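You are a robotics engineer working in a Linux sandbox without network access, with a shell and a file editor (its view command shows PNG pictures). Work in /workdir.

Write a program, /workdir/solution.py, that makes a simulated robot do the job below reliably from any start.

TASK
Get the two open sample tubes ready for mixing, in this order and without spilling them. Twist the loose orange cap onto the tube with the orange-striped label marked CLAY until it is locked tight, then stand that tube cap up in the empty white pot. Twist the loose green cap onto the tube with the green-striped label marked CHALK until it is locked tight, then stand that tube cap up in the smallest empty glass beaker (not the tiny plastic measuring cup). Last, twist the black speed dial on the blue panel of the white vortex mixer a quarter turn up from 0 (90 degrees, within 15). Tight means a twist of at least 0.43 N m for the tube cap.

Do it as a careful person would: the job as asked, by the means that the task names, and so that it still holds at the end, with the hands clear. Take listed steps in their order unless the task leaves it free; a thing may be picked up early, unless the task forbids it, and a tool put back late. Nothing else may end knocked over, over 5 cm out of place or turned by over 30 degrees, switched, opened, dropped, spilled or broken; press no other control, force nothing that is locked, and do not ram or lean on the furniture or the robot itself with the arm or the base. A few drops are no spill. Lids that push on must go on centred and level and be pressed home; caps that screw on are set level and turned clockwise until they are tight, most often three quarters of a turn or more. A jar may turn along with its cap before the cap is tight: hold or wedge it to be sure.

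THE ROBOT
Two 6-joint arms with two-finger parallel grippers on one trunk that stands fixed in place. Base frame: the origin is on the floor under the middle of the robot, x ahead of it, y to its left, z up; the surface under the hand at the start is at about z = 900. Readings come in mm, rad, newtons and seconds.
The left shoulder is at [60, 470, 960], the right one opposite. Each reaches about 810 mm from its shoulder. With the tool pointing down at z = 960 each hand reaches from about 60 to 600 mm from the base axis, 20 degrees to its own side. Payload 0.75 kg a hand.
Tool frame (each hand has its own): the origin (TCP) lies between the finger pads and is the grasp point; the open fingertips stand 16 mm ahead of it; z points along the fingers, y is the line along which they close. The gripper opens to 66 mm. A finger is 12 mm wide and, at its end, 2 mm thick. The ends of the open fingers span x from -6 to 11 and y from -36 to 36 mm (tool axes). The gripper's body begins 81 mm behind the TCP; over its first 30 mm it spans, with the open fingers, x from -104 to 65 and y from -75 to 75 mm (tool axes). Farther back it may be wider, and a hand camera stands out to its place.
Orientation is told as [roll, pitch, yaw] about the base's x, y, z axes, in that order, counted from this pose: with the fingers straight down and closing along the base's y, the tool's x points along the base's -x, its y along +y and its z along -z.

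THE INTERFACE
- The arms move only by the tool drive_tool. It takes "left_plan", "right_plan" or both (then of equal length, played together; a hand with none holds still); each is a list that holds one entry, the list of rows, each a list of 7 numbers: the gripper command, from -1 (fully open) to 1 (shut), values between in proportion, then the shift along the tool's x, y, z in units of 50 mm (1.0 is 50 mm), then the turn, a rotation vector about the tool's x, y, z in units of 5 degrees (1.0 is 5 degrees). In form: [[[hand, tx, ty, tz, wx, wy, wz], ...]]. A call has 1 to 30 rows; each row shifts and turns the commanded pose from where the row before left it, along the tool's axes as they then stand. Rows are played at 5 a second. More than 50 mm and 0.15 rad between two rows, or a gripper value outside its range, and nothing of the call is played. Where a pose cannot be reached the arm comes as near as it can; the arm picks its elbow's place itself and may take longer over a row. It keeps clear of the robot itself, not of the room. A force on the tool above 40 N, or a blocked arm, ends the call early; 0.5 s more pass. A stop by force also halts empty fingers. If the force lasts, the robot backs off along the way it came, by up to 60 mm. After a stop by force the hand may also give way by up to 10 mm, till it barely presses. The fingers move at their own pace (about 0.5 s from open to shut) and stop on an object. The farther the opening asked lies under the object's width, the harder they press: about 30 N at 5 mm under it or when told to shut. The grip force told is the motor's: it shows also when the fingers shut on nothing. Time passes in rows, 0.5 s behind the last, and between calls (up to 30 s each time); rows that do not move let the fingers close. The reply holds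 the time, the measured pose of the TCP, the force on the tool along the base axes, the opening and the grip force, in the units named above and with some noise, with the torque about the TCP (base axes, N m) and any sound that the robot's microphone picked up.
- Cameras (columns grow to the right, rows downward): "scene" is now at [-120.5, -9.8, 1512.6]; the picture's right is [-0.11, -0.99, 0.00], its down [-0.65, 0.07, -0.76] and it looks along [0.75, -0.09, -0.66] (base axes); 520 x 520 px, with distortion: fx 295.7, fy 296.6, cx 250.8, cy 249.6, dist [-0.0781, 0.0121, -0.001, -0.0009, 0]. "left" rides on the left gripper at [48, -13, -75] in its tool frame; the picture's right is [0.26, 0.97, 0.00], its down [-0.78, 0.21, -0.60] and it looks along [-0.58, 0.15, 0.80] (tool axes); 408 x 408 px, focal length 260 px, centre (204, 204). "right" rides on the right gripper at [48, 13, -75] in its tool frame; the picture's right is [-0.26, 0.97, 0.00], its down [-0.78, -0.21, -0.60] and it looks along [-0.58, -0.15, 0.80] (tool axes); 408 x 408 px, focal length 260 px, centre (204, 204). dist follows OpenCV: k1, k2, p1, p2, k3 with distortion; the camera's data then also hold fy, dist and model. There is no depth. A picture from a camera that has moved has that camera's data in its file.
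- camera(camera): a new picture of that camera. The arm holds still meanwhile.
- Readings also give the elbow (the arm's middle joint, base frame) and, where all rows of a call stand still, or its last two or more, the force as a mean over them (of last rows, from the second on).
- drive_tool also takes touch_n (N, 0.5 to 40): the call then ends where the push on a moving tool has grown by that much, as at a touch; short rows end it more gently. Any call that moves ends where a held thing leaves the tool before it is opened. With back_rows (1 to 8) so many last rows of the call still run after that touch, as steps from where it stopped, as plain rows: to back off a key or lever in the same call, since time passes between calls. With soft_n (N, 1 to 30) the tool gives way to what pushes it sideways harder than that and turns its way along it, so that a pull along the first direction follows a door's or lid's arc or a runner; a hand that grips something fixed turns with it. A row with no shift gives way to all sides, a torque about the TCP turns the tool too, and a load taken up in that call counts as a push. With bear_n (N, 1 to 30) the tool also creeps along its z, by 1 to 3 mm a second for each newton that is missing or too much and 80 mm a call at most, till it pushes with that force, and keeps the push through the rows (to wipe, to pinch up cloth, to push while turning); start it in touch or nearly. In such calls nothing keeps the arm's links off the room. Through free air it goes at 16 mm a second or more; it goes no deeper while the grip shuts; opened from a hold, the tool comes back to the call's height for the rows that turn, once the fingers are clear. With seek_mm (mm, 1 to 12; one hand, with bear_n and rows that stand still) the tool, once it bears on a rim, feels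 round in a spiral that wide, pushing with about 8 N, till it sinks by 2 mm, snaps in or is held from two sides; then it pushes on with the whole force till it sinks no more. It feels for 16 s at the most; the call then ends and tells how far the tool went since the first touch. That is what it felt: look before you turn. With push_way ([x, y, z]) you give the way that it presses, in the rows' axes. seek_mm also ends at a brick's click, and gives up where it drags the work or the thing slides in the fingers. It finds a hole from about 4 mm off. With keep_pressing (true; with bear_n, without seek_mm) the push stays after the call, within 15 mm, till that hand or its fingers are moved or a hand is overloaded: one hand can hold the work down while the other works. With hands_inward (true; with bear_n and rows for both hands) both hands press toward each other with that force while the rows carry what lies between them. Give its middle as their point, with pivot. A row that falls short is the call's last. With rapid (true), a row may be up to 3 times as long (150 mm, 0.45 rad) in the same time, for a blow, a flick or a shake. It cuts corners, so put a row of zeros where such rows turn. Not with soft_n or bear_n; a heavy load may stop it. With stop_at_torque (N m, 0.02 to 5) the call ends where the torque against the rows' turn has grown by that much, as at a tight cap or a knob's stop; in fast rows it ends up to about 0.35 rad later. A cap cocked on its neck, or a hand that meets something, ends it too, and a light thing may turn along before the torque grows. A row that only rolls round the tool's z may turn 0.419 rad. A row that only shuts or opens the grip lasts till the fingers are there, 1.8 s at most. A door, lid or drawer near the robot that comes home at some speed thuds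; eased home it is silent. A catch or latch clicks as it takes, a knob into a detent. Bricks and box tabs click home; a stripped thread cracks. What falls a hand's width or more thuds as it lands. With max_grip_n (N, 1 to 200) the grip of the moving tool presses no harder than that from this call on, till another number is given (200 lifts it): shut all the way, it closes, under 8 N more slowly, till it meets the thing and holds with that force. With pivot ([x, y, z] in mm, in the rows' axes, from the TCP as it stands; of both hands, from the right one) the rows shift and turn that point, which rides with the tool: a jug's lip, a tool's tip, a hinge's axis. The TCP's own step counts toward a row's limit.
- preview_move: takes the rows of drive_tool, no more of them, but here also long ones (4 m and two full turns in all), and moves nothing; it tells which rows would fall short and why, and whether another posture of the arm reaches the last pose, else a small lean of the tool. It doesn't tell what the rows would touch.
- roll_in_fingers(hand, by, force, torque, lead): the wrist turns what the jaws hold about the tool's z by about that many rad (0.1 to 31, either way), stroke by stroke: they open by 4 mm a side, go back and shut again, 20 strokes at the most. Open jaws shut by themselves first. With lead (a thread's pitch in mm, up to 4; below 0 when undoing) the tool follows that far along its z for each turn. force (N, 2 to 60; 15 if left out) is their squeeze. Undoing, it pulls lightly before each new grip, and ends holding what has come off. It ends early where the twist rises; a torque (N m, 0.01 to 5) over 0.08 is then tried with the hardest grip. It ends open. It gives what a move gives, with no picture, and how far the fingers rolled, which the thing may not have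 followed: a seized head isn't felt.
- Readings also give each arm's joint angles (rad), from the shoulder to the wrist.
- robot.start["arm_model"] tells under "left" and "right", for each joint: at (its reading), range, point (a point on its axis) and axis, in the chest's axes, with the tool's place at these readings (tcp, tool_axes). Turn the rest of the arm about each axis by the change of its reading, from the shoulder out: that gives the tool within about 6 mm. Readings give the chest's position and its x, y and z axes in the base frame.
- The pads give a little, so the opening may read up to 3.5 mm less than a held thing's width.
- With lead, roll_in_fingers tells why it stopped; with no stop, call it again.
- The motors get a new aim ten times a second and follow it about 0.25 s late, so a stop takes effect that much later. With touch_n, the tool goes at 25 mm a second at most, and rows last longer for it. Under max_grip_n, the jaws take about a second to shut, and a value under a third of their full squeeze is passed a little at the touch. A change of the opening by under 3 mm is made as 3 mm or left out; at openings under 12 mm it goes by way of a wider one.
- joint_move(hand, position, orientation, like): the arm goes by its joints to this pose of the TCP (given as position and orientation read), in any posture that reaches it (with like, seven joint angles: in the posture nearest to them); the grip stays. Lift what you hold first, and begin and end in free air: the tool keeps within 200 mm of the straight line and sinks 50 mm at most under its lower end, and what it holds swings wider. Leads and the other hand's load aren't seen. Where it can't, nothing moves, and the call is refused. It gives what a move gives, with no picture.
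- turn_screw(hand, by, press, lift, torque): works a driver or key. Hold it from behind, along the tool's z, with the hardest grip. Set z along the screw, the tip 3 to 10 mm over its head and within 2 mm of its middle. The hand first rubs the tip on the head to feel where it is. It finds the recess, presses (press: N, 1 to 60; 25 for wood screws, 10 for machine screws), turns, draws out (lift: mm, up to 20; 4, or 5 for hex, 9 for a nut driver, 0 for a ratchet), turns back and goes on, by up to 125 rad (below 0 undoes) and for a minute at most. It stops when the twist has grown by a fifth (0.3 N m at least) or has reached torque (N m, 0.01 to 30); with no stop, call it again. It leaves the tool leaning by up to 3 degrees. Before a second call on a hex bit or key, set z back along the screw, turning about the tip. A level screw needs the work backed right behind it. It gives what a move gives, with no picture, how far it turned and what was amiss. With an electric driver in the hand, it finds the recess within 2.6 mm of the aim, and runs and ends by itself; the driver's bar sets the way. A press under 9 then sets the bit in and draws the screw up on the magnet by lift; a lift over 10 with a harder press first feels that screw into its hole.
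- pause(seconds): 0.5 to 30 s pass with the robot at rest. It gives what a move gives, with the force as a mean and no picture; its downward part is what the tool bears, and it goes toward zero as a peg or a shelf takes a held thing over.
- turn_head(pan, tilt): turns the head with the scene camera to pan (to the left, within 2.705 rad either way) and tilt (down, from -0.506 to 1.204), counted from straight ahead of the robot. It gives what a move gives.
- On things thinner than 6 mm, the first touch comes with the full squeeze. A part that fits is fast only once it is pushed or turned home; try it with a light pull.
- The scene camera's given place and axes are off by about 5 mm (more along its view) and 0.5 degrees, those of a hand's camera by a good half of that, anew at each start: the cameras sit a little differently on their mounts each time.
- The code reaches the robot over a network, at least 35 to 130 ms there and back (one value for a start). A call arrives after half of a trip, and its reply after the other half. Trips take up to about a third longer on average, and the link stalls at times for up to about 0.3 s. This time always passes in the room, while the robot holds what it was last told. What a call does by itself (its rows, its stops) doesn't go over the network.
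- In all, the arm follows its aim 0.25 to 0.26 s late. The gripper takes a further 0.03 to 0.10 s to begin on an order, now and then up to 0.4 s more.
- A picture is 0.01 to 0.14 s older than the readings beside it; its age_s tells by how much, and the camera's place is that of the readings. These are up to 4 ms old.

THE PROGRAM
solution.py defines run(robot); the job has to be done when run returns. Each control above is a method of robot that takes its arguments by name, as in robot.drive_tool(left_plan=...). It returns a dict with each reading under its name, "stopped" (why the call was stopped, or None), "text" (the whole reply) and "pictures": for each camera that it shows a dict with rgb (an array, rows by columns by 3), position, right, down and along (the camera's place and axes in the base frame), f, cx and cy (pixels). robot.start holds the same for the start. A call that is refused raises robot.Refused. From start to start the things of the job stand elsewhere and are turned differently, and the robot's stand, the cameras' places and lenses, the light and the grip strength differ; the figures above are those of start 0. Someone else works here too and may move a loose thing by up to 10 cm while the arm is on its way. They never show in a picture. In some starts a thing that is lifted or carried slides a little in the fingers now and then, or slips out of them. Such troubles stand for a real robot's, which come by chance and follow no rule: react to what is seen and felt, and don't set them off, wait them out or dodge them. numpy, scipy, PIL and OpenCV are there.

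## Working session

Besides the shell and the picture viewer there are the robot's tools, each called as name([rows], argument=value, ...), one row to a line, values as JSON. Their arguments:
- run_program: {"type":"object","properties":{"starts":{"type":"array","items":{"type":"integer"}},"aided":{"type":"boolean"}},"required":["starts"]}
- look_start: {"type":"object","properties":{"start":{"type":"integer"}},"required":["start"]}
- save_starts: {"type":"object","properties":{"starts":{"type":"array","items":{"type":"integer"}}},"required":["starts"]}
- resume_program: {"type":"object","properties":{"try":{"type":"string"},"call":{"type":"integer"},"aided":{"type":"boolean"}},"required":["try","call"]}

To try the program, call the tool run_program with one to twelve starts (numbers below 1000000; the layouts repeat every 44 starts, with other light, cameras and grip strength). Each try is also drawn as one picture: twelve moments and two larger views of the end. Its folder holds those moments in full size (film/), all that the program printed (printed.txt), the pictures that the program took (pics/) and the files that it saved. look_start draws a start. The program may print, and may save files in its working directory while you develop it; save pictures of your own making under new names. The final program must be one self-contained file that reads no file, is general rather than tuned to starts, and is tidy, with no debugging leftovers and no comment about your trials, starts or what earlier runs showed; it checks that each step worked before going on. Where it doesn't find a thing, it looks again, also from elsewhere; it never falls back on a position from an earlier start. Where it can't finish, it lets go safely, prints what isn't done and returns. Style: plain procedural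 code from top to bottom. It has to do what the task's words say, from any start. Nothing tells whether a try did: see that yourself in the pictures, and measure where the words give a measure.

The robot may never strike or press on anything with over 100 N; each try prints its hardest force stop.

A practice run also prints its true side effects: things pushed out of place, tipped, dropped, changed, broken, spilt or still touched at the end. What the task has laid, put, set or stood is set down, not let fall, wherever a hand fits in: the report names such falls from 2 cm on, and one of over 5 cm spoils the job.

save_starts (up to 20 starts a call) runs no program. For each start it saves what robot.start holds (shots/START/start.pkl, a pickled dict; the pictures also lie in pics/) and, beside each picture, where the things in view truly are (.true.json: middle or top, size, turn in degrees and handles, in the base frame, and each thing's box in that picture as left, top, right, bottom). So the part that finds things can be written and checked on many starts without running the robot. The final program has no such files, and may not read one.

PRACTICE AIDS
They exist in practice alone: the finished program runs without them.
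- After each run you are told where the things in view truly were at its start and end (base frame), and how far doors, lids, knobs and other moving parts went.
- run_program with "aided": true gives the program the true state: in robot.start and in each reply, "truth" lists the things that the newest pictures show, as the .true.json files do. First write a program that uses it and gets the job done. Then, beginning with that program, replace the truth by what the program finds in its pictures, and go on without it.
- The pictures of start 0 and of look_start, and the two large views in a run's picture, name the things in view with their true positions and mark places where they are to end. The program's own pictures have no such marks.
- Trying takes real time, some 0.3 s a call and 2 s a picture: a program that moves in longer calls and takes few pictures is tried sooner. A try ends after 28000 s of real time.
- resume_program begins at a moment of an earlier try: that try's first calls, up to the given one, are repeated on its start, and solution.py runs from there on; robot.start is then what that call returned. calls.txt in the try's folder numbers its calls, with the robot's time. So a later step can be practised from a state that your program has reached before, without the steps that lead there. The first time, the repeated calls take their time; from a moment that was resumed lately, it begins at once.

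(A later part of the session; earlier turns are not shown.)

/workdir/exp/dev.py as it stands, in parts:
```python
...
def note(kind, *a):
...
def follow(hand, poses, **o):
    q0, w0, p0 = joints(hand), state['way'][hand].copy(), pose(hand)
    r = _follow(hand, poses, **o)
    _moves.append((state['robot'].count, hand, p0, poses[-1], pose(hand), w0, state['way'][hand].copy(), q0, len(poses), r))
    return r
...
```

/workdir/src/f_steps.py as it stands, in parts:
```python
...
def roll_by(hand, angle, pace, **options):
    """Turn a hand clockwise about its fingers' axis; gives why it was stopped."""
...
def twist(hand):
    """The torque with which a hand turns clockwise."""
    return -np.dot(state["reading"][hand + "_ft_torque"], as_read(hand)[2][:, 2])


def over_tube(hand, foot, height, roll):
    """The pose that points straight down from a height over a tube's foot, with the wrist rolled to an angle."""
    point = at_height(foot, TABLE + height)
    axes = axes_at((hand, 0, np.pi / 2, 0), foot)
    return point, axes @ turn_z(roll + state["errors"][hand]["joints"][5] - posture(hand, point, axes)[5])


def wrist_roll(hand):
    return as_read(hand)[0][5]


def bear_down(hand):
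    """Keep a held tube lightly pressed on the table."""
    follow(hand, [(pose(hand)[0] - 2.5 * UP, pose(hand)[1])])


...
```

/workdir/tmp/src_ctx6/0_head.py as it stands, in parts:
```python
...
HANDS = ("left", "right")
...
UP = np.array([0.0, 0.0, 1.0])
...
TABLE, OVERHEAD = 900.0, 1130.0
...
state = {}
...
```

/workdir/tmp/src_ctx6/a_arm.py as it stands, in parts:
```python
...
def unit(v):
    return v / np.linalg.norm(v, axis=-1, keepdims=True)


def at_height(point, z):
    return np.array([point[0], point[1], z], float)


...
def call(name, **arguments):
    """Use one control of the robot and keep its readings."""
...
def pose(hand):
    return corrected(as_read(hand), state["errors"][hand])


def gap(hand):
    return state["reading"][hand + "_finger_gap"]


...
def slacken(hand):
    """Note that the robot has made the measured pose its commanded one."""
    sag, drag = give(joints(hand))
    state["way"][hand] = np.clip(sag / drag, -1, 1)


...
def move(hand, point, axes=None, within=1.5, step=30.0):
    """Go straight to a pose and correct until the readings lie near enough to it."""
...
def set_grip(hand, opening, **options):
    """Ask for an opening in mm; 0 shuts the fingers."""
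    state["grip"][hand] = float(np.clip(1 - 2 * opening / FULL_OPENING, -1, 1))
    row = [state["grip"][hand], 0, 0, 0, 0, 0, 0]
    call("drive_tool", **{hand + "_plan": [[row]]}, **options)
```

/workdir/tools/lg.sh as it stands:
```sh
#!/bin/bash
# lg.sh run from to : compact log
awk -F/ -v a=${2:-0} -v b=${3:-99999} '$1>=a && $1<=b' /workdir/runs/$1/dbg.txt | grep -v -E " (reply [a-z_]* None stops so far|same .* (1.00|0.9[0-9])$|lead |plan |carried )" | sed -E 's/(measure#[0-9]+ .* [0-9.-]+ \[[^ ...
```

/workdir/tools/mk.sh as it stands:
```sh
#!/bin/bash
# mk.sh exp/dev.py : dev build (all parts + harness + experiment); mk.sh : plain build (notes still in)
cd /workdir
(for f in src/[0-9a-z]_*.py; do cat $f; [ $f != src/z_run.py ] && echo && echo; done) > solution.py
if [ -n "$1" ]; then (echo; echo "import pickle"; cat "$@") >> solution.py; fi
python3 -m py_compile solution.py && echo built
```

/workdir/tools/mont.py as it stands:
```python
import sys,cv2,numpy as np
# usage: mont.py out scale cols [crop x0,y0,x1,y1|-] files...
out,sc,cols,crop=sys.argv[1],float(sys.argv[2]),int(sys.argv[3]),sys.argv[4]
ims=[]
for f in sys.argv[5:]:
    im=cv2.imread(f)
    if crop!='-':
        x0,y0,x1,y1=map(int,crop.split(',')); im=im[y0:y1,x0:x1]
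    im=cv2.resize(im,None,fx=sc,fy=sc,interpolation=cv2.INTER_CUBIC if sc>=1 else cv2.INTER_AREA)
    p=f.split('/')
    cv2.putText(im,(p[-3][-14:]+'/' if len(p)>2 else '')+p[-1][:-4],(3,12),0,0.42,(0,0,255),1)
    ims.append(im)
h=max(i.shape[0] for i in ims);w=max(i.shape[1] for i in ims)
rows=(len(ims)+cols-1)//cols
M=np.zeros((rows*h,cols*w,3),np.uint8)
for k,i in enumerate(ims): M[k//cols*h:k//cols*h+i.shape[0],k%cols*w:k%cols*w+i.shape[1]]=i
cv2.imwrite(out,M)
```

```bash
cd /workdir; for s in 2210 2239; do echo == $s; n=$(grep -m1 TROUBLE runs/036_start$s/dbg.txt | cut -d/ -f1); W=150 tools/lg.sh 036_start$s $((n-75)) $n; done
```

```text
== 2210
66/151 measure#39 beaker  0.54 [613.7,-34.3,898.9] [-0.017,0.004]
66/151 confirm beaker 0.54 [613.7,-34.3,898.9] 0.03
67/158 survey#40 orang[400.,-145.] green[401.,15.] pot[704.,-138.] dial[647.,100.] CLAY [519.,-295.] CHALK[429.,71.] beake[614.,-34.]
67/158 stances (CLAY tube (right 0.30 0.90 3.14) [370.,-225.,900.]) ((left 0.30 0.08 0.00) (right 0.00 1.57 0.00))
70/165 measure#41 tube  0.56 [520.3,-294.4,900.1] [0.015,-0.008]
72/167 measure#42 tube  0.57 [521.6,-293.8,899.9] [-0.01,0.004]
75/171 grip CLAY tube right 25.70
83/180 down [1.1,0.5,-0.7]
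90/190 survey#43 orang[400.,-145.] green[401.,15.] pot[704.,-138.] dial[647.,100.] CLAY [370.,-225.] CHALK[429.,71.] beake[614.,-34.]
90/190 stances None ((left 0.30 0.08 0.00) (right 0.00 1.57 2.00))
93/197 measure#44 cap  0.90 [399.9,-144.7,899.5] [-0.003,0.004]
95/199 measure#45 cap  0.86 [399.7,-144.8,899.3] [-0.001,0.003]
97/202 grip orange cap right 34.30
100/208 measure#46 tube  0.62 [369.8,-227.1,899.6] [-0.017,-0.004]
103/216 measure#47 tube  0.62 [369.5,-227.1,899.9] [-0.01,-0.002]
107/220 grip CLAY tube 24.60
111/228 measure#48 rim  0.62 [369.6,-226.3,900.1] [0.003,-0.011]
111/228 measure#49 cap from below  0.69 [368.,-227.3,1022.3] [-0.001,-0.]
112/230 steer [1.9,-0.2,-6.3] [-0.5,0.,5.1] [0.4,-0.4,110.1]
113/230 measure#50 rim  0.64 [369.4,-227.6,900.1] [0.008,0.]
113/230 measure#51 cap from below  0.68 [370.1,-227.5,1015.1] [-0.,-0.]
114/231 steer [0.1,-0.1,-2.6] [0.4,0.1,3.5] [0.7,-0.5,110.1]
115/231 measure#52 rim  0.61 [369.9,-227.7,900.] [0.002,0.001]
115/231 measure#53 cap from below  0.68 [370.1,-227.4,1013.5] [0.003,-0.003]
116/233 steer [0.1,-0.2,-6.5] [-0.1,-0.1,-1.8] [0.6,-0.5,110.]
117/234 slide [-0.1,-0.1,-2.2]
118/235 slide [-0.1,-1.,-4.2]
119/235 reply drive_tool stopped in row 27 (right hand): the torque grew by the amount asked; the commanded pose is torque stop 27
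119/241 run torque stop 27
124/245 deep 21.40
125/246 tight 2.02 0.55 34.30 21.40 [369.5,-224.7,1018.]
126/247 tight 2.06 0.53 34.30 21.40 [369.4,-223.9,1018.1]
127/248 tight 2.11 0.44 34.30 21.10 [369.,-223.5,1018.1]
128/249 tight 2.19 0.40 34.30 20.70 [368.8,-222.8,1018.2]
129/250 tight 2.28 0.55 34.30 20.30 [368.8,-221.8,1018.]
132/260 grip orange cap right 20.30
139/269 picture#54 
141/276 TROUBLE screw_on the right hand didn't get hold of the orange cap
== 2239
76/188 measure#42 tube  0.58 [507.8,-248.,899.7] [0.001,-0.011]
78/190 measure#43 tube  0.59 [508.8,-247.3,899.9] [-0.014,-0.01]
81/195 grip CLAY tube right 25.70
88/202 down [0.6,0.7,1.3]
94/211 survey#44 orang[395.,-235.] green[397.,-76.] pot[622.,-295.] dial[643.,10.] CLAY [370.,-150.] CHALK[482.,-70.] beake[709.,-151.]
94/211 stances None ((left 0.00 0.08 0.00) (right 0.00 1.57 -0.50))
97/217 measure#45 cap  0.91 [396.3,-235.8,899.3] [-0.003,-0.005]
99/220 measure#46 cap  0.88 [396.9,-236.3,898.2] [-0.003,0.002]
105/226 grip orange cap right 34.30
109/231 measure#47 tube  0.44 [368.5,-150.7,900.1] [-0.018,-0.015]
112/238 measure#48 tube  0.43 [369.4,-152.1,899.6] [-0.021,-0.014]
116/243 grip CLAY tube 24.60
120/250 measure#49 rim  0.68 [369.6,-155.,900.] [0.001,0.022]
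120/250 measure#50 cap from below  0.67 [369.,-150.3,1020.7] [0.004,0.004]
121/253 steer [0.8,-2.4,-4.8] [0.1,0.,5.8] [0.4,-0.5,110.]
122/253 measure#51 rim  0.68 [369.9,-155.1,900.1] [0.001,0.021]
122/253 measure#52 cap from below  0.66 [369.8,-152.6,1015.8] [-0.012,-0.015]
123/254 steer [0.1,-0.1,-3.3] [0.2,-0.4,3.2] [0.6,-0.6,110.1]
124/254 measure#53 rim  0.68 [369.6,-155.2,900.1] [0.003,0.02]
124/254 measure#54 cap from below  0.62 [370.2,-153.3,1013.2] [-0.011,-0.003]
125/257 steer [-0.2,0.3,-6.2] [-0.2,0.3,-1.4] [0.6,-0.8,110.1]
126/257 slide [0.2,-0.6,-2.7]
127/257 reply drive_tool stopped in row 28 (right hand): the torque grew by the amount asked; the commanded pose is torque stop 28
127/263 run torque stop 28
132/268 deep 21.40
133/269 tight 2.06 0.49 34.30 21.40 [370.1,-155.,1020.3]
134/270 tight 2.11 0.53 34.30 21.40 [369.9,-154.3,1020.3]
135/271 tight 2.15 0.48 34.30 21.40 [369.7,-153.8,1020.1]
136/272 tight 2.21 0.43 34.30 21.40 [369.2,-153.,1020.1]
137/273 tight 2.30 0.39 34.30 20.70 [368.6,-152.1,1020.1]
140/278 grip orange cap right 0.00
147/287 picture#55 
149/294 TROUBLE screw_on the right hand didn't get hold of the orange cap
```

```bash
cd /workdir; python3 - <<'EOF'
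import pickle,numpy as np
np.set_printoptions(precision=2,suppress=True,linewidth=200)
for s,a,b in ((2210,118,134),(2239,126,142)):
    L=pickle.load(open(f'runs/036_start{s}/log.pkl','rb'))
    for i in range(a,b):
        n,k,r=L[i]
        plan=k.get('right_plan') or k.get('left_plan')
        print(i+1,n,[x[0] if 'plan' in x else (x,k[x]) for x in k], len(plan[0]) if plan else '', r['clock'], 'R',np.array(r['right_position']),np.array(r['right_orientation']),np.array(r['right_ft_torque']),r['right_finger_gap'],'L',np.array(r['left_position']),r['left_finger_gap'],(r['stopped'] or '')[:50])
EOF
ls runs/036_start2210/film
```

```text
119 drive_tool ['r', ('bear_n', 4), ('stop_at_torque', 0.14)] 30 240.8 R [ 370.7 -222.2 1018.8] [ 0.01  0.01 -1.27] [-0.03 -0.15 -0.26] 34.3 L [ 383.2 -221.   964.6] 24.6 stopped in row 27 (right hand): the torque grew by
120 drive_tool ['l'] 1 241.8 R [ 370.7 -222.1 1018.9] [ 0.01  0.01 -1.24] [ 0.2   0.05 -0.05] 34.3 L [ 382.9 -221.2  965. ] 40.2 
121 drive_tool ['l'] 1 242.6 R [ 370.8 -222.2 1018.9] [ 0.01  0.01 -1.24] [ 0.14  0.07 -0.08] 34.3 L [ 390.6 -231.4  974.4] 40.2 
122 drive_tool ['l'] 1 243.3 R [ 370.8 -222.2 1019. ] [ 0.01  0.01 -1.24] [ 0.11  0.07 -0.07] 34.3 L [ 391.6 -232.9  967.1] 40.2 
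123 drive_tool ['l'] 1 244.3 R [ 370.9 -222.5 1018.9] [ 0.01  0.01 -1.24] [ 0.08  0.13 -0.04] 34.3 L [ 392.2 -232.9  967.5] 21.4 
124 drive_tool ['l'] 1 245.1 R [ 371.  -222.6 1018.9] [ 0.01  0.01 -1.24] [ 0.1   0.16 -0.01] 34.3 L [ 392.4 -233.1  967.5] 21.4 
125 drive_tool ['r', ('bear_n', 10.0)] 4 246.4 R [ 370.9 -221.3 1018.5] [ 0.02  0.02 -1.35] [-0.5   0.47  0.55] 34.3 L [ 393.5 -232.7  967. ] 21.4 
126 drive_tool ['r', ('bear_n', 10.6)] 2 247.4 R [ 370.8 -220.5 1018.5] [ 0.03  0.02 -1.39] [-0.54  0.54  0.53] 34.3 L [ 393.9 -232.5  966.9] 21.4 
127 drive_tool ['r', ('bear_n', 11.2)] 2 248.3 R [ 370.4 -220.1 1018.5] [ 0.03  0.02 -1.44] [-0.21  0.42  0.45] 34.3 L [ 394.  -232.6  967. ] 21.1 
128 drive_tool ['r', ('bear_n', 11.8)] 2 249.3 R [ 370.2 -219.4 1018.6] [ 0.03  0.03 -1.51] [-0.29  0.06  0.4 ] 34.3 L [ 394.  -232.6  967. ] 20.7 
129 drive_tool ['r', ('bear_n', 12.4)] 3 250.4 R [ 370.2 -218.4 1018.4] [ 0.03  0.04 -1.6 ] [-0.31  0.44  0.56] 34.3 L [ 394.5 -232.5  966.8] 20.3 
130 drive_tool ['r'] 1 251.2 R [ 371.3 -221.3 1012.8] [ 0.02  0.02 -1.65] [0.04 0.18 0.  ] 46.0 L [ 394.3 -232.6  967.1] 20.3 
131 drive_tool ['r'] 11 254.0 R [ 352.4 -191.4 1015. ] [-0.06 -0.07  2.41] [-0.65 -0.21 -0.6 ] 43.7 L [ 378.3 -240.7  966.8] 20.7 
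132 drive_tool ['r'] 1 259.5 R [ 354.2 -190.9 1016.4] [-0.07 -0.06  2.46] [ 0.68 -0.13 -0.11] 20.3 L [ 376.2 -241.8  966.6] 20.3 
133 drive_tool ['r'] 1 260.5 R [ 357.5 -192.5 1019.6] [-0.08 -0.05  2.44] [-0.16  0.34 -0.35] 54.6 L [ 367.3 -245.8  966.6] 22.2 
134 drive_tool ['r'] 3 261.6 R [ 370.7 -217.5 1065.1] [-0.03  0.    2.42] [ 0.19 -0.29  0.02] 58.1 L [ 392.3 -234.2  965.3] 21.4 
127 drive_tool ['r', ('bear_n', 4), ('stop_at_torque', 0.14)] 30 263.3 R [ 375.  -164.4 1021.6] [-0.02  0.04 -1.23] [ 0.03 -0.19 -0.43] 34.3 L [ 362.7 -164.   969.3] 24.6 stopped in row 28 (right hand): the torque grew by
128 drive_tool ['l'] 1 264.2 R [ 375.3 -164.7 1021.8] [-0.02  0.04 -1.2 ] [ 0.09 -0.09 -0.1 ] 34.3 L [ 362.3 -164.2  969.4] 40.6 
129 drive_tool ['l'] 1 265.0 R [ 375.2 -164.7 1021.8] [-0.02  0.04 -1.2 ] [ 0.07 -0.06 -0.03] 34.3 L [ 367.8 -175.   975. ] 40.6 
130 drive_tool ['l'] 1 265.8 R [ 375.2 -164.7 1021.8] [-0.02  0.04 -1.2 ] [ 0.07 -0.03 -0.06] 34.3 L [ 368.8 -177.9  968.8] 40.6 
131 drive_tool ['l'] 1 266.7 R [ 375.1 -164.9 1021.8] [-0.02  0.04 -1.2 ] [ 0.01  0.05 -0.02] 34.3 L [ 369.4 -177.7  969. ] 21.4 
132 drive_tool ['l'] 1 267.5 R [ 375.1 -164.9 1021.8] [-0.02  0.04 -1.2 ] [ 0.07  0.04 -0.03] 34.3 L [ 369.4 -177.9  969. ] 21.4 
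133 drive_tool ['r', ('bear_n', 10.0)] 4 268.9 R [ 374.8 -164.7 1021.4] [-0.01  0.04 -1.31] [-0.44  0.49  0.52] 34.3 L [ 369.7 -177.9  968.8] 21.4 
134 drive_tool ['r', ('bear_n', 10.6)] 2 269.9 R [ 374.6 -164.1 1021.4] [-0.01  0.04 -1.36] [-0.54  0.49  0.56] 34.3 L [ 369.9 -177.9  968.9] 21.4 
135 drive_tool ['r', ('bear_n', 11.2)] 2 270.8 R [ 374.4 -163.6 1021.1] [-0.01  0.04 -1.4 ] [-0.57  0.45  0.51] 34.3 L [ 370.1 -178.1  969. ] 21.4 
136 drive_tool ['r', ('bear_n', 11.8)] 2 271.8 R [ 373.9 -162.8 1021.2] [-0.01  0.05 -1.46] [ 0.01 -0.25  0.42] 34.3 L [ 370.  -178.2  969. ] 21.4 
137 drive_tool ['r', ('bear_n', 12.4)] 3 273.0 R [ 373.3 -161.9 1021. ] [-0.01  0.06 -1.55] [-0.53  0.39  0.42] 34.3 L [ 370.2 -178.2  969. ] 20.7 
138 drive_tool ['r'] 1 273.9 R [ 374.2 -163.6 1011.3] [-0.02  0.04 -1.57] [-0.02  0.02  0.04] 46.4 L [ 369.6 -178.6  969.3] 20.7 
139 drive_tool ['r'] 11 276.7 R [ 370.9 -154.5 1015. ] [-0.04 -0.06  2.49] [ 0.28 -0.19 -0.07] 45.2 L [ 355.8 -185.5  962.4] 21.4 
140 drive_tool ['r'] 1 277.6 R [ 375.1 -162.8 1011. ] [-0.02 -0.04  2.5 ] [ 0.33 -0.23 -0.04] 0.0 L [ 366.4 -180.7  962.9] 21.4 
141 drive_tool ['r'] 1 278.8 R [ 371.8 -154.8 1011.7] [-0.04 -0.05  2.51] [ 0.22 -0.36  0.02] 56.2 L [ 348.2 -188.8  958.1] 21.4 
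142 drive_tool ['r'] 4 280.2 R [ 374.9 -161.7 1074.1] [-0.01 -0.04  2.51] [ 0.25 -0.24  0.  ] 58.1 L [ 366.8 -180.5  959.2] 21.4 
00_0s.png
01_27s.png
02_57s.png
03_98s.png
04_148s.png
05_190s.png
06_241s.png
07_280s.png
08_357s.png
09_448s.png
10_451s.png
11_521s.png
```

View /workdir/runs/036_start2210/film.png

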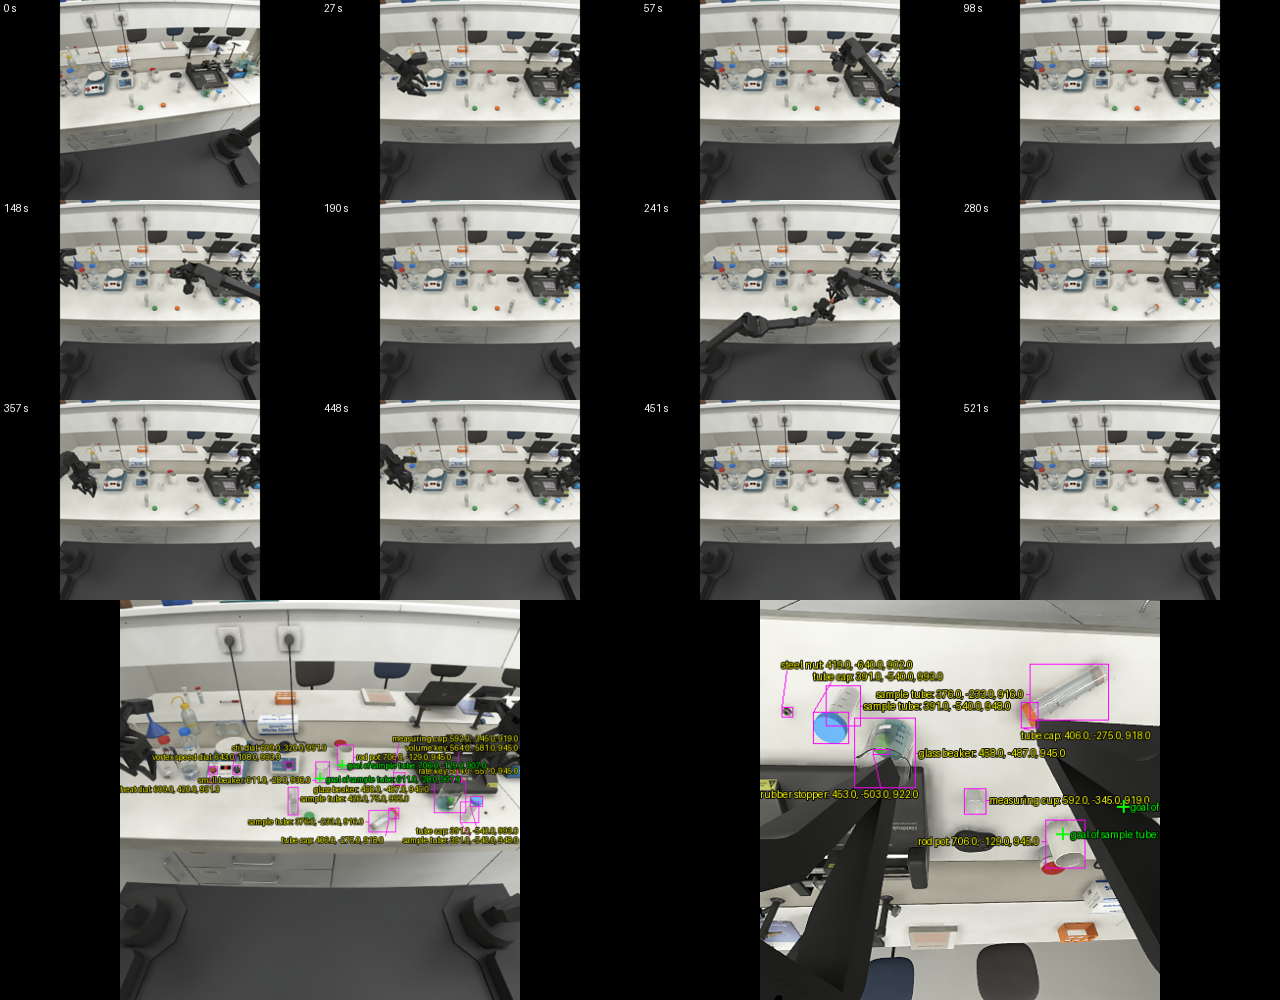

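```bash
cd /workdir; ls exp runs/036_start2239/*.pkl; grep -l "state_" exp/*; cat $(grep -l "state_" exp/* | grep -v dev.py | head -1) | head -30; sed -n 125,130p runs/036_start2239/calls.txt | cut -c1-200; n=$(grep -m1 TROUBLE runs/036_start2231/dbg.txt | cut -d/ -f1); W=150 tools/lg.sh 036_start2231 $((n-22)) $((n+30)); grep -h -E "tight|deep|standing|rim of|run " runs/036_start22{31,15}/dbg.txt | cut -c1-110
```

```text
runs/036_start2239/log.pkl
runs/036_start2239/moves.pkl
runs/036_start2239/state_152.pkl
runs/036_start2239/state_160.pkl
runs/036_start2239/state_209.pkl
runs/036_start2239/state_258.pkl
runs/036_start2239/state_3.pkl
runs/036_start2239/state_44.pkl
runs/036_start2239/views.pkl

exp:
common.py
dev.py
e1.py
e2.py
e3.py
e4.py
e5.py
e6.py
e7.py
e8.py
e9.py
lay.py
p1.py
exp/dev.py
125 256.6 s drive_tool
126 257.3 s drive_tool
127 263.3 s drive_tool
128 264.2 s drive_tool
129 265.0 s drive_tool
130 265.8 s drive_tool
230/400 reply drive_tool None left hand out of reach, approached as far as the arm can: row 1 (row 1: the arm can't take
235/410 picture#74 
240/421 STEP stand_in (CHALK tube beaker)
242/421 survey#75 pot[699.,-139.] dial[647.,115.] CLAY [700.,-141.] CHALK[429.,168.] beake[577.,-86.]
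242/421 stances None ((right -0.30 0.28 3.14) 87 (right -0.30 0.28 3.14))
245/430 measure#76 beaker  0.58 [575.3,-87.3,900.3] [-0.009,-0.002]
247/432 measure#77 beaker  0.48 [574.9,-87.6,900.9] [-0.006,-0.001]
249/435 reply drive_tool None right hand out of reach, approached as far as the arm can: row 24 (row 24: the arm can't t
249/441 swing right out of reach [1.,0.1,1.5,-0.3,-0.,0.2] [1.3,-0.,1.7,1.4,-0.5,1.9]
252/450 measure#78 capped tube  0.40 [432.4,168.3,901.9] [-0.004,-0.037]
252/450 TROUBLE stand_in the CHALK tube isn't where it was
255/460 STEP stand_in (CHALK tube beaker)
261/464 confirm CHALK tube 0.72 [435.,167.5,900.] -0.11
262/466 survey#79 pot[699.,-139.] dial[647.,115.] CLAY [700.,-141.] beake[575.,-88.] CHALK[435.,168.]
262/466 stances None ((right -0.30 0.22 3.14) 87 (right -0.30 0.22 3.14))
265/476 measure#80 beaker  0.55 [575.5,-87.3,900.3] [-0.008,-0.004]
267/479 measure#81 beaker  0.49 [574.6,-87.,900.8] [0.002,-0.007]
271/486 measure#82 capped tube  0.41 [433.5,169.9,899.6] [-0.003,-0.02]
271/486 TROUBLE stand_in the CHALK tube isn't where it was
274/496 STEP stand_in (CHALK tube beaker)
280/500 confirm CHALK tube 0.72 [435.,167.5,900.] -0.11
281/502 survey#83 pot[699.,-139.] dial[647.,115.] CLAY [700.,-141.] beake[575.,-87.] CHALK[435.,168.]
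281/502 stances None ((right -0.30 0.22 3.14) 87 (right -0.30 0.22 3.14))
121/241 run stopped in row 25 (right hand): the torque grew by the amount asked; the commanded pose is 1.68 -0
126/245 deep 21.80
127/247 tight 1.77 0.57 34.60 21.80 [475.5,-178.9,1019.]
159/296 measure#59 rim of pot  0.91 [698.6,-139.2,900.] [0.005,-0.017,1.] [699.9,-141.2,900.]
167/305 standing 0.83
222/393 run stopped in row 28 (left hand): the torque grew by the amount asked; the commanded pose is  2.11 -0
227/398 deep 21.80
228/399 tight 2.19 0.53 34.60 21.80 [432.5,168.4,1018.]
229/400 tight 2.23 0.56 34.60 21.80 [433.,168.2,1017.8]
139/304 run stopped in row 28 (right hand): the torque grew by the amount asked; the commanded pose is 2.03 -0
146/309 deep 21.60
147/311 tight 2.11 0.51 34.40 21.60 [445.2,-156.7,1018.9]
148/312 tight 2.15 0.53 34.40 21.60 [445.1,-156.6,1018.9]
149/313 tight 2.19 0.54 34.40 21.60 [445.,-156.1,1018.7]
150/314 tight 2.23 0.60 34.40 21.60 [444.8,-155.7,1018.9]
183/365 measure#63 rim of pot  0.95 [573.4,-31.3,900.] [-0.003,-0.008,1.] [575.5,-31.6,900.]
192/375 standing 0.83
255/471 run stopped in row 26 (left hand): the torque grew by the amount asked; the commanded pose is  1.72 -0
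260/476 deep 20.80
261/477 tight 1.80 0.55 34.20 20.80 [423.,127.8,1018.4]
262/478 tight 1.83 0.65 34.20 20.80 [423.,127.9,1018.4]
294/544 measure#84 rim of beaker  0.63 [662.,-54.9,900.] [0.001,-0.013,1.] [662.8,-57.,900.]
304/554 standing 0.88
```

```bash
cd /workdir; python3 tools/mont.py tmp/m.png 1 3 - runs/036_start2231/dbg/{78,82,77}.png; grep -h "capped tube" runs/03[36]*/dbg.txt | cut -c1-100; sed -n 1,25p exp/dev.py | grep -n state_ ; grep -n "state_" exp/*.py | cut -c1-200
```

```text
150/302 measure#60 capped tube  0.91 [405.6,-225.1,899.5] [0.007,0.001,1.] [405.6,-225.6,900.]
152/304 measure#61 capped tube  0.89 [406.2,-225.2,898.9] [0.003,-0.,1.] [405.6,-225.1,900.]
135/264 measure#59 capped tube  0.79 [335.7,-169.1,899.7] [0.015,0.007,1.] [336.6,-170.6,900.]
137/266 measure#60 capped tube  0.91 [337.1,-168.2,898.8] [0.009,0.004,1.] [335.7,-169.1,900.]
251/442 measure#85 capped tube  0.76 [325.8,-100.9,898.8] [0.005,0.002,1.] [324.5,-103.4,900.]
253/445 measure#86 capped tube  0.75 [326.1,-101.2,897.5] [0.008,0.005,1.] [325.8,-100.9,900.]
360/609 measure#109 capped tube  0.79 [446.1,-150.7,899.4] [0.008,0.003,1.] [447.6,-152.2,900.]
363/612 measure#110 capped tube  0.91 [446.8,-150.5,898.9] [0.005,0.004,1.] [446.1,-150.7,900.]
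179/369 measure#65 capped tube  0.05 [413.2,-124.6,900.5] [0.013,0.001,1.] [419.7,-125.3,900.]
148/282 measure#56 capped tube  0.06 [361.4,-212.4,900.1] [0.005,-0.003,1.] [369.5,-227.1,900.]
173/352 measure#61 capped tube  0.86 [447.6,-153.5,899.5] [0.005,0.002,1.] [448.9,-152.,900.]
175/354 measure#62 capped tube  0.91 [448.5,-152.6,898.8] [0.008,0.003,1.] [447.6,-153.5,900.]
285/529 measure#82 capped tube  0.73 [429.9,131.2,898.1] [-0.03,-0.013,0.999] [421.8,126.8,900.]
287/531 measure#83 capped tube  0.75 [428.6,131.7,898.7] [-0.023,-0.014,1.] [429.9,131.2,900.]
149/283 measure#57 capped tube  0.71 [477.6,-174.6,900.1] [0.013,-0.009,1.] [477.7,-177.2,900.]
152/286 measure#58 capped tube  0.85 [478.7,-178.5,901.1] [-0.004,0.013,1.] [477.6,-174.6,900.]
252/450 measure#78 capped tube  0.40 [432.4,168.3,901.9] [-0.004,-0.037,0.999] [428.7,167.8,900.]
271/486 measure#82 capped tube  0.41 [433.5,169.9,899.6] [-0.003,-0.02,1.] [435.,167.5,900.]
290/522 measure#86 capped tube  0.37 [432.5,169.2,899.9] [0.003,-0.019,1.] [435.,167.5,900.]
309/558 measure#90 capped tube  0.39 [434.1,170.2,899.5] [-0.006,-0.024,1.] [435.,170.,900.]
328/594 measure#94 capped tube  0.39 [433.5,170.2,899.5] [-0.004,-0.026,1.] [439.,167.5,900.]
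156/300 measure#57 capped tube  0.13 [375.2,-160.8,899.8] [0.012,-0.013,1.] [369.4,-152.1,900.]
exp/dev.py:39:        pickle.dump({k: v for k, v in state.items() if k not in ('robot', 'reading')}, open('state_%d.pkl' % state['robot'].count, 'wb'))
```

View /workdir/tmp/m.png

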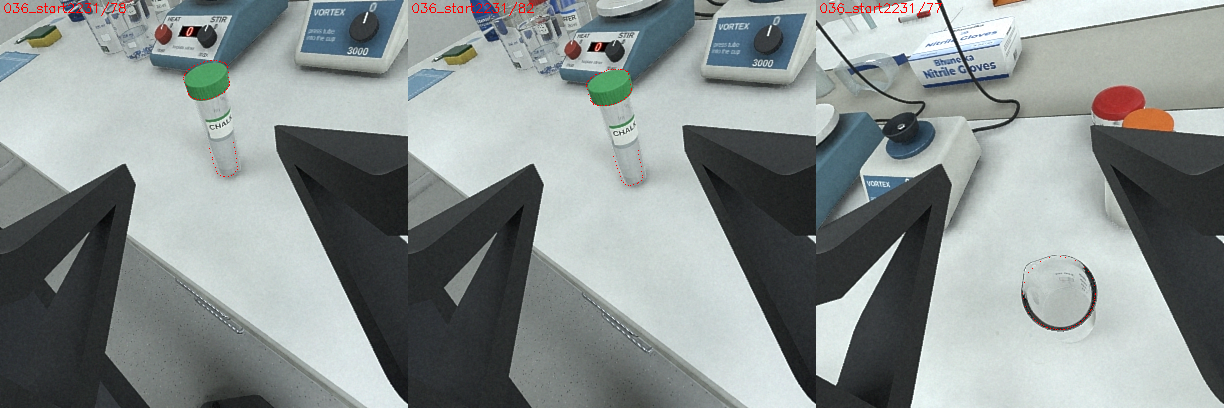

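```bash
cd /workdir; python3 - <<'EOF'
import pickle,numpy as np
L=pickle.load(open(f'runs/036_start2239/log.pkl','rb'))
print(L[123][2]['truth'] if 'truth' in L[123][2] else L[123][2].keys())
print(L[126][2]['text'])
print(L[133][2]['text'])
EOF
ls exp/e[4-8].py | xargs grep -l "turn" | xargs wc -l
```

```text
[{'name': 'sample tube', 'centre': [375.0, -157.0, 955.0], 'size': [30.0, 28.0, 110.0], 'yaw': -38.0, 'tilt': 1, 'foot_top_z': [900.0, 1010.0]}, {'name': 'rod pot', 'centre': [623.0, -297.0, 945.0], 'size': [64.0, 61.0, 90.0], 'yaw': -149.0, 'tilt': 0, 'foot_top_z': [900.0, 990.0]}, {'name': 'sample tube', 'centre': [486.0, -74.0, 955.0], 'size': [30.0, 28.0, 110.0], 'yaw': -75.0, 'tilt': 0, 'foot_top_z': [900.0, 1010.0]}, {'name': 'small beaker', 'centre': [713.0, -156.0, 936.0], 'size': [55.0, 54.0, 71.0], 'yaw': 99.0, 'tilt': 0, 'foot_top_z': [900.0, 971.0]}, {'name': 'vortex speed dial', 'centre': [643.0, 8.0, 953.0], 'handles': [[642.0, 8.0, 953.0]], 'moves': 'turns', 'axis': [0.81, 0.0, -0.59], 'pivot': [650.0, 8.0, 948.0], 'now': 0.0, 'shut_open': [0.0, 180.0]}, {'name': 'tube cap', 'centre': [376.0, -156.0, 1020.0], 'size': [36.0, 36.0, 12.0], 'yaw': 48.0, 'tilt': 0, 'foot_top_z': [1013.0, 1026.0]}, {'name': 'tube cap', 'centre': [400.0, -80.0, 906.0], 'size': [36.0, 36.0, 12.0], 'yaw': -90.0, 'tilt': 0, 'foot_top_z': [900.0, 912.0]}, {'name': 'measuring cup', 'centre': [592.0, -445.0, 919.0], 'size': [42.0, 40.0, 38.0], 'yaw': -90.0, 'tilt': 0, 'foot_top_z': [900.0, 938.0]}, {'name': 'vortex mixer', 'centre': [708.0, 30.0, 941.0], 'size': [120.0, 155.0, 82.0], 'yaw': -90.0, 'tilt': 0, 'foot_top_z': [900.0, 982.0]}, {'name': 'vortex cup', 'centre': [723.0, 30.0, 994.0], 'handles': [[723.0, 30.0, 995.0]], 'moves': 'slides', 'axis': [0.0, 0.0, -1.0], 'now':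 -0.0, 'shut_open': [0.0, 4.0]}, {'name': 'glass beaker', 'centre': [458.0, -587.0, 945.0], 'size': [74.0, 72.0, 89.0], 'yaw': -115.0, 'tilt': 0, 'foot_top_z': [900.0, 989.0]}, {'name': 'dial', 'centre': [810.0, -220.0, 948.0], 'moves': 'turns', 'axis': [0.0, 0.0, -1.0], 'pivot': [810.0, -220.0, 939.0], 'now': 0.0, 'shut_open': [0.0, 355.0]}, {'name': 'kitchen timer', 'centre': [810.0, -220.0, 917.0], 'size': [62.0, 62.0, 34.0], 'yaw': -90.0, 'tilt': 0, 'foot_top_z': [900.0, 934.0]}, {'name': 'stir dial', 'centre': [609.0, 220.0, 951.0], 'handles': [[609.0, 220.0, 952.0]], 'moves': 'turns', 'axis': [0.47, 0.0, -0.88], 'pivot': [613.0, 220.0, 944.0], 'now': 0.0, 'shut_open': [0.0, 180.0]}]
clock: 263.3
left_position: [362.7, -164.0, 969.3]
left_orientation: [0.714, -1.487, -1.857]
left_ft_force: [-1.0, 3.3, 0.0]
left_ft_torque: [-0.08, -0.07, 0.26]
left_finger_gap: 24.6
left_finger_force: 30.6
left_joint angles: [1.119, 0.749, 0.0, 1.374, -0.045, -0.487, -0.017]
left_elbow: [168.0, 247.1, 1139.0]
right_position: [375.0, -164.4, 1021.6]
right_orientation: [-0.024, 0.04, -1.229]
right_ft_force: [1.3, 3.2, 2.9]
right_ft_torque: [0.03, -0.19, -0.43]
right_finger_gap: 34.3
right_finger_force: 30.8
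right_joint angles: [0.749, 0.281, 0.0, 1.326, 0.047, 1.541, 1.976]
right_elbow: [162.9, -373.8, 1231.9]
right joints allow a turn about the tool's z of: [1.047, -4.887]
chest position: [-0.1, 0.0, 959.9]
chest axes: [[1.0, 0.0, 0.0001], [0.0, 1.0, 0.0], [-0.0001, 0.0, 1.0]]
head pan, tilt: [0.0, 0.75]
stopped in row 28 (right hand): the torque grew by the amount asked; the commanded pose is now the measured one
clock: 269.9
left_position: [369.9, -177.9, 968.9]
left_orientation: [0.756, -1.48, -1.894]
left_ft_force: [-4.1, 12.0, 3.1]
left_ft_torque: [0.14, -0.04, -0.45]
left_finger_gap: 21.4
left_finger_force: 31.3
left_joint angles: [1.121, 0.798, 0.0, 1.278, -0.035, -0.438, -0.031]
left_elbow: [171.9, 239.1, 1127.0]
right_position: [374.6, -164.1, 1021.4]
right_orientation: [-0.014, 0.043, -1.36]
right_ft_force: [7.4, 5.8, 20.1]
right_ft_torque: [-0.54, 0.49, 0.56]
right_finger_gap: 34.3
right_finger_force: 31.0
right_joint angles: [0.752, 0.267, 0.0, 1.346, 0.045, 1.517, 2.107]
right_elbow: [159.8, -377.0, 1234.0]
right joints allow a turn about the tool's z of: [0.873, -5.061]
chest position: [-0.1, 0.0, 959.9]
chest axes: [[1.0, 0.0, 0.0002], [0.0, 1.0, 0.0], [-0.0002, 0.0, 1.0]]
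head pan, tilt: [0.0, 0.75]
   42 exp/e4.py
   66 exp/e5.py
   44 exp/e6.py
   43 exp/e7.py
   22 exp/e8.py
  217 total
```

```bash
cd /workdir; cat > exp/e10.py <<'EOF'
def rel(holder):
    tr = call('camera', camera=holder).get('truth')
    p = pose(holder)[0]
    t = [x for x in tr if x['name'] == 'sample tube' and np.hypot(*(x['centre'][:2] - p[:2])) < 45]
    c = [x for x in tr if x['name'] == 'tube cap' and np.hypot(*(x['centre'][:2] - p[:2])) < 45]
    if not t or not c: return None
    return (t[0]['yaw'] - c[0]['yaw']) % 360, t[0]['yaw'], t[0]['tilt'], np.array(t[0]['centre']), np.array(c[0]['centre'])
def _run(robot):
    st = pickle.load(open(RESUME, 'rb'))
    state.update(st, robot=robot, reading=robot.start)
    state['grip'] = dict.fromkeys(HANDS, 1.0); state['parked'] = set()
    holder, capper = ROLES
    for h in HANDS: slacken(h)
    base, axes = pose(holder); top = pose(capper)[0]
    note('start', rel(holder))
    for d, B, T in CONFIGS:
        set_grip(holder, 40)
        move(holder, base + d * unit(at_height(axes[:, 2], 0)) + 1 * UP, axes, within=1.5)
        set_grip(holder, 0)
        bear_down(holder)
        set_grip(capper, 46)
        move(capper, *over_tube(capper, top, top[2] + 6 - TABLE, wrist_roll(capper)), within=2)
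        roll_by(capper, -wrist_roll(capper), 0.4)
        move(capper, *over_tube(capper, top, top[2] - TABLE, 0), within=1.5)
        set_grip(capper, 0)
        roll_by(capper, -0.6, 0.1)
        roll_by(capper, 0.1, 0.1)
        r0 = rel(holder); w0 = wrist_roll(capper); g0 = gap(holder)
        stopped = roll_by(capper, 1.3, 0.04, bear_n=B, stop_at_torque=T)
        note('TRIAL', d, B, T, 'gap', g0, gap(holder), gap(capper), 'from', r0[:2], 'stop', bool(stopped), 'roll', wrist_roll(capper) - w0, 'twist', twist(capper), rel(holder), pose(capper)[0] - top)
        if not stopped:
            roll_by(capper, -0.3, 0.1)
            follow(capper, [(pose(capper)[0] + 5 * UP, pose(capper)[1])])
RESUME = '/workdir/runs/036_start2239/state_44.pkl'
ROLES = 'left', 'right'
CONFIGS = [(14, 10, 0.2), (14, 10, 0.3), (14, 20, 0.4), (14, 10, 0.7), (14, 20, 0.7), (14, 30, 0.7), (0, 20, 0.7), (0, 30, 0.7), (10, 20, 0.7), (17, 20, 0.7), (20, 20, 0.7), (24, 20, 0.7)]
EOF
tools/mk.sh exp/dev.py exp/e10.py
```

```text
built
```

resume_program(try="036_start2239", call=127, aided=true)

```text
start 2239: the program ran to its end; ended at 391 s after 122 calls; force stops 2, the hardest at 40 N; side effects: tube clay is still touched; tube clay/cap is still touched; picture: runs/037_start2239/film.png
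truly, at the start (base frame, mm): sample tube middle [511.0, -253.0, 955.0], turned -59.0 degrees; rod pot middle [623.0, -297.0, 945.0], turned -149.0 degrees; sample tube middle [486.0, -74.0, 955.0], turned -75.0 degrees; small beaker middle [713.0, -156.0, 936.0], turned 99.0 degrees; vortex speed dial middle [643.0, 8.0, 953.0], turned to 0.0 degrees (shut 0.0, open 180.0); tube cap middle [400.0, -240.0, 906.0], turned -90.0 degrees; tube cap middle [400.0, -80.0, 906.0], turned -90.0 degrees; beaker with blue crystals middle [630.0, 435.0, 947.0], turned -90.0 degrees; heat dial middle [609.0, 320.0, 951.0], turned to 0.0 degrees (shut 0.0, open 180.0); tube cap middle [391.0, -640.0, 993.0], turned -110.0 degrees; large beaker middle [645.0, 540.0, 956.0], turned -90.0 degrees; glass beaker middle [458.0, -587.0, 945.0], turned -115.0 degrees; measuring cup middle [592.0, -445.0, 919.0], turned -90.0 degrees; sample tube middle [391.0, -640.0, 948.0], turned -110.0 degrees
truly, at the end (base frame, mm): sample tube middle [369.0, -152.0, 956.0], turned -73.0 degrees; rod pot middle [623.0, -297.0, 945.0], turned -149.0 degrees; sample tube middle [486.0, -74.0, 955.0], turned -75.0 degrees; small beaker middle [713.0, -156.0, 936.0], turned 99.0 degrees; vortex speed dial middle [643.0, 8.0, 953.0], turned to 0.0 degrees (shut 0.0, open 180.0); tube cap middle [366.0, -153.0, 1007.0], turned 95.0 degrees; measuring cup middle [592.0, -445.0, 919.0], turned -90.0 degrees; vortex mixer middle [708.0, 30.0, 941.0], turned -90.0 degrees; vortex cup middle [723.0, 30.0, 994.0], slid to -0.0 (shut 0.0, open 4.0); glass beaker middle [458.0, -587.0, 945.0], turned -115.0 degrees; dial middle [810.0, -220.0, 948.0], turned to 0.0 degrees (shut 0.0, open 355.0);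 kitchen timer middle [810.0, -220.0, 917.0], turned -90.0 degrees; stir dial middle [609.0, 220.0, 951.0], turned to 0.0 degrees (shut 0.0, open 180.0)
truly, parts that move: vortex speed dial turns from 0 (shut) to 180 (open) degrees: 0 at the start, 0 to 0 on the way, 0 at the end; heat dial turns from 0 (shut) to 180 (open) degrees: 0 at the start, 0 to 0 on the way, 0 at the end; stir dial turns from 0 (shut) to 180 (open) degrees: 0 at the start, 0 to 0 on the way, 0 at the end; vortex cup slides from 0 (shut) to 4 (open) mm: -0 at the start, -0 to -0 on the way, -0 at the end; dial turns from 0 (shut) to 355 (open) degrees: 0 at the start, 0 to 0 on the way, 0 at the end; rate key slides from 0 (shut) to 2 (open) mm: -0 at the start, -0 to -0 on the way, -0 at the end; volume key slides from 0 (shut) to 2 (open) mm: -0 at the start, -0 to -0 on the way, -0 at the end; syringe drawer slides from 0 (shut) to 340 (open) mm: 0 at the start, 0 to 0 on the way, 0 at the end
Traceback (most recent call last):
  File "solution.py", line 1615, in run
    try: _run(c)
         ~~~~^^^
  File "solution.py", line 1641, in _run
    move(capper, *over_tube(capper, top, top[2] - TABLE, 0), within=1.5)
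    ~~~~^^^^^^^^^^^^^^^^^^^^^^^^^^^^^^^^^^^^^^^^^^^^^^^^^^^^^^^^^^^^^^^^
  File "solution.py", line 281, in move
    raise Trouble(f"the {hand} hand was stopped: {stopped}")
<run_path>.Trouble: the right hand was stopped: stopped in row 1 (right hand): the force on the tool passed its limit at 40 N (the readings are from after the stop); the commanded pose is now the measured one
```

```bash
cd /workdir; d=$(ls -d runs/037*); echo $d; grep -E "TRIAL|start|CRASH" $d/dbg.txt | cut -c1-220
```

```text
runs/037_start2239
1/263 start (182.00 -41.00 1 [375.,-156.,955.] [374.,-157.,1007.])
23/284 TRIAL 14 10 0.20 gap 21.10 21.10 34.30 from (159.00 -34.00) stop True roll 0.42 twist 0.03 (183.00 -34.00 1 [377.,-154.,955.] [376.,-154.,1007.]) [1.1,2.,-0.1]
43/304 TRIAL 14 10 0.30 gap 21.10 21.10 34.30 from (154.00 -34.00) stop True roll 0.57 twist 0.01 (185.00 -35.00 1 [376.,-156.,955.] [375.,-155.,1007.]) [-1.4,0.2,-0.9]
61/324 TRIAL 14 20 0.40 gap 21.40 21.40 34.30 from (158.00 -33.00) stop True roll 0.64 twist 0.01 (188.00 -37.00 1 [374.,-157.,955.] [374.,-156.,1007.]) [0.7,1.4,-2.1]
84/352 TRIAL 14 10 0.70 gap 21.10 19.90 34.30 from (162.00 -33.00) stop False roll 1.27 twist 0.65 (191.00 -72.00 1 [372.,-150.,955.] [371.,-150.,1007.]) [-4.4,7.4,-1.8]
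105/376 TRIAL 14 20 0.70 gap 20.30 20.30 34.30 from (155.00 -65.00) stop True roll 0.97 twist 0.08 (192.00 -76.00 0 [373.,-151.,955.] [373.,-151.,1007.]) [0.7,6.,-2.3]
122/391 CRASH 
```

```bash
cd /workdir; python3 - <<'EOF'
import pickle,numpy as np
L=pickle.load(open(f'runs/036_start2231/log.pkl','rb'))
for i in (227,228,229,230,248):
    print(i+1, {k:(v if 'plan' not in k else np.round(v[0][-1],2)) for k,v in L[i][1].items()})
    print('\n'.join(l for l in L[i][2]['text'].split('\n') if l.startswith(('left_joint','left_pos','left j','right j','left hand','right hand','right_joint'))))
L=pickle.load(open(f'runs/037_start2239/log.pkl','rb'))
for i,(n,k,r) in enumerate(L):
    if 'stop_at_torque' in k: print(i+1,k['bear_n'],r['right_ft_force'],r['left_ft_force'],r['left_ft_torque'],r['clock']-L[i-1][2]['clock'],r['stopped'])
EOF
```

```text
228 {'left_plan': array([1.  , 0.  , 0.  , 0.  , 0.  , 0.  , 0.43]), 'bear_n': 10.0}
left_position: [426.2, 162.6, 1020.0]
left_joint angles: [0.709, 0.379, 0.0, 1.185, -0.023, 1.518, -2.185]
right_joint angles: [1.061, 0.93, 0.0, 1.031, -0.037, -0.291, -0.019]
left joints allow a turn about the tool's z of: [0.698, -5.236]
229 {'left_plan': array([1.  , 0.  , 0.  , 0.  , 0.  , 0.  , 0.23]), 'bear_n': 10.6}
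left_position: [426.7, 162.4, 1019.8]
left_joint angles: [0.709, 0.374, 0.0, 1.192, -0.024, 1.508, -2.225]
right_joint angles: [1.059, 0.93, 0.0, 1.031, -0.037, -0.291, -0.019]
left joints allow a turn about the tool's z of: [0.698, -5.236]
230 {'left_plan': array([-0.76,  0.  ,  0.  ,  0.  ,  0.  ,  0.  ,  0.  ])}
left_position: [426.7, 162.6, 1020.0]
left_joint angles: [0.709, 0.374, 0.0, 1.192, -0.024, 1.508, -2.22]
left hand out of reach, approached as far as the arm can: row 1 (row 1: the arm can't take that pose from this posture; short by 0.0 mm and 0.052 rad)
right_joint angles: [1.061, 0.93, 0.0, 1.03, -0.033, -0.293, -0.021]
left joints allow a turn about the tool's z of: [0.698, -5.236]
231 {'left_plan': array([-0.76,  0.01,  0.01, -0.17, -0.  , -0.  , -0.01])}
left_position: [425.7, 163.4, 1070.2]
left_joint angles: [0.707, 0.374, 0.0, 1.026, -0.024, 1.658, -2.22]
right_joint angles: [1.061, 0.93, 0.0, 1.03, -0.033, -0.293, -0.021]
left joints allow a turn about the tool's z of: [0.698, -5.236]
249 {'right_plan': array([-0.76, -0.01,  0.09, -0.02, -0.11, -0.14,  1.48])}
left_position: [274.8, 399.4, 1201.8]
left_joint angles: [0.337, -0.454, 0.0, 1.532, -0.024, 1.864, 0.063]
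right_joint angles: [1.028, 0.061, 0.0, 1.527, -0.316, 0.012, 0.216]
right hand out of reach, approached as far as the arm can: row 24 (row 24: the arm can't take that pose from this posture; short by 3.0 mm and 0.052 rad)
right joints allow a turn about the tool's z of: [2.967, -5.934]Traceback (most recent call last):
  File "<stdin>", line 8, in <module>
KeyError: 'clock'
```

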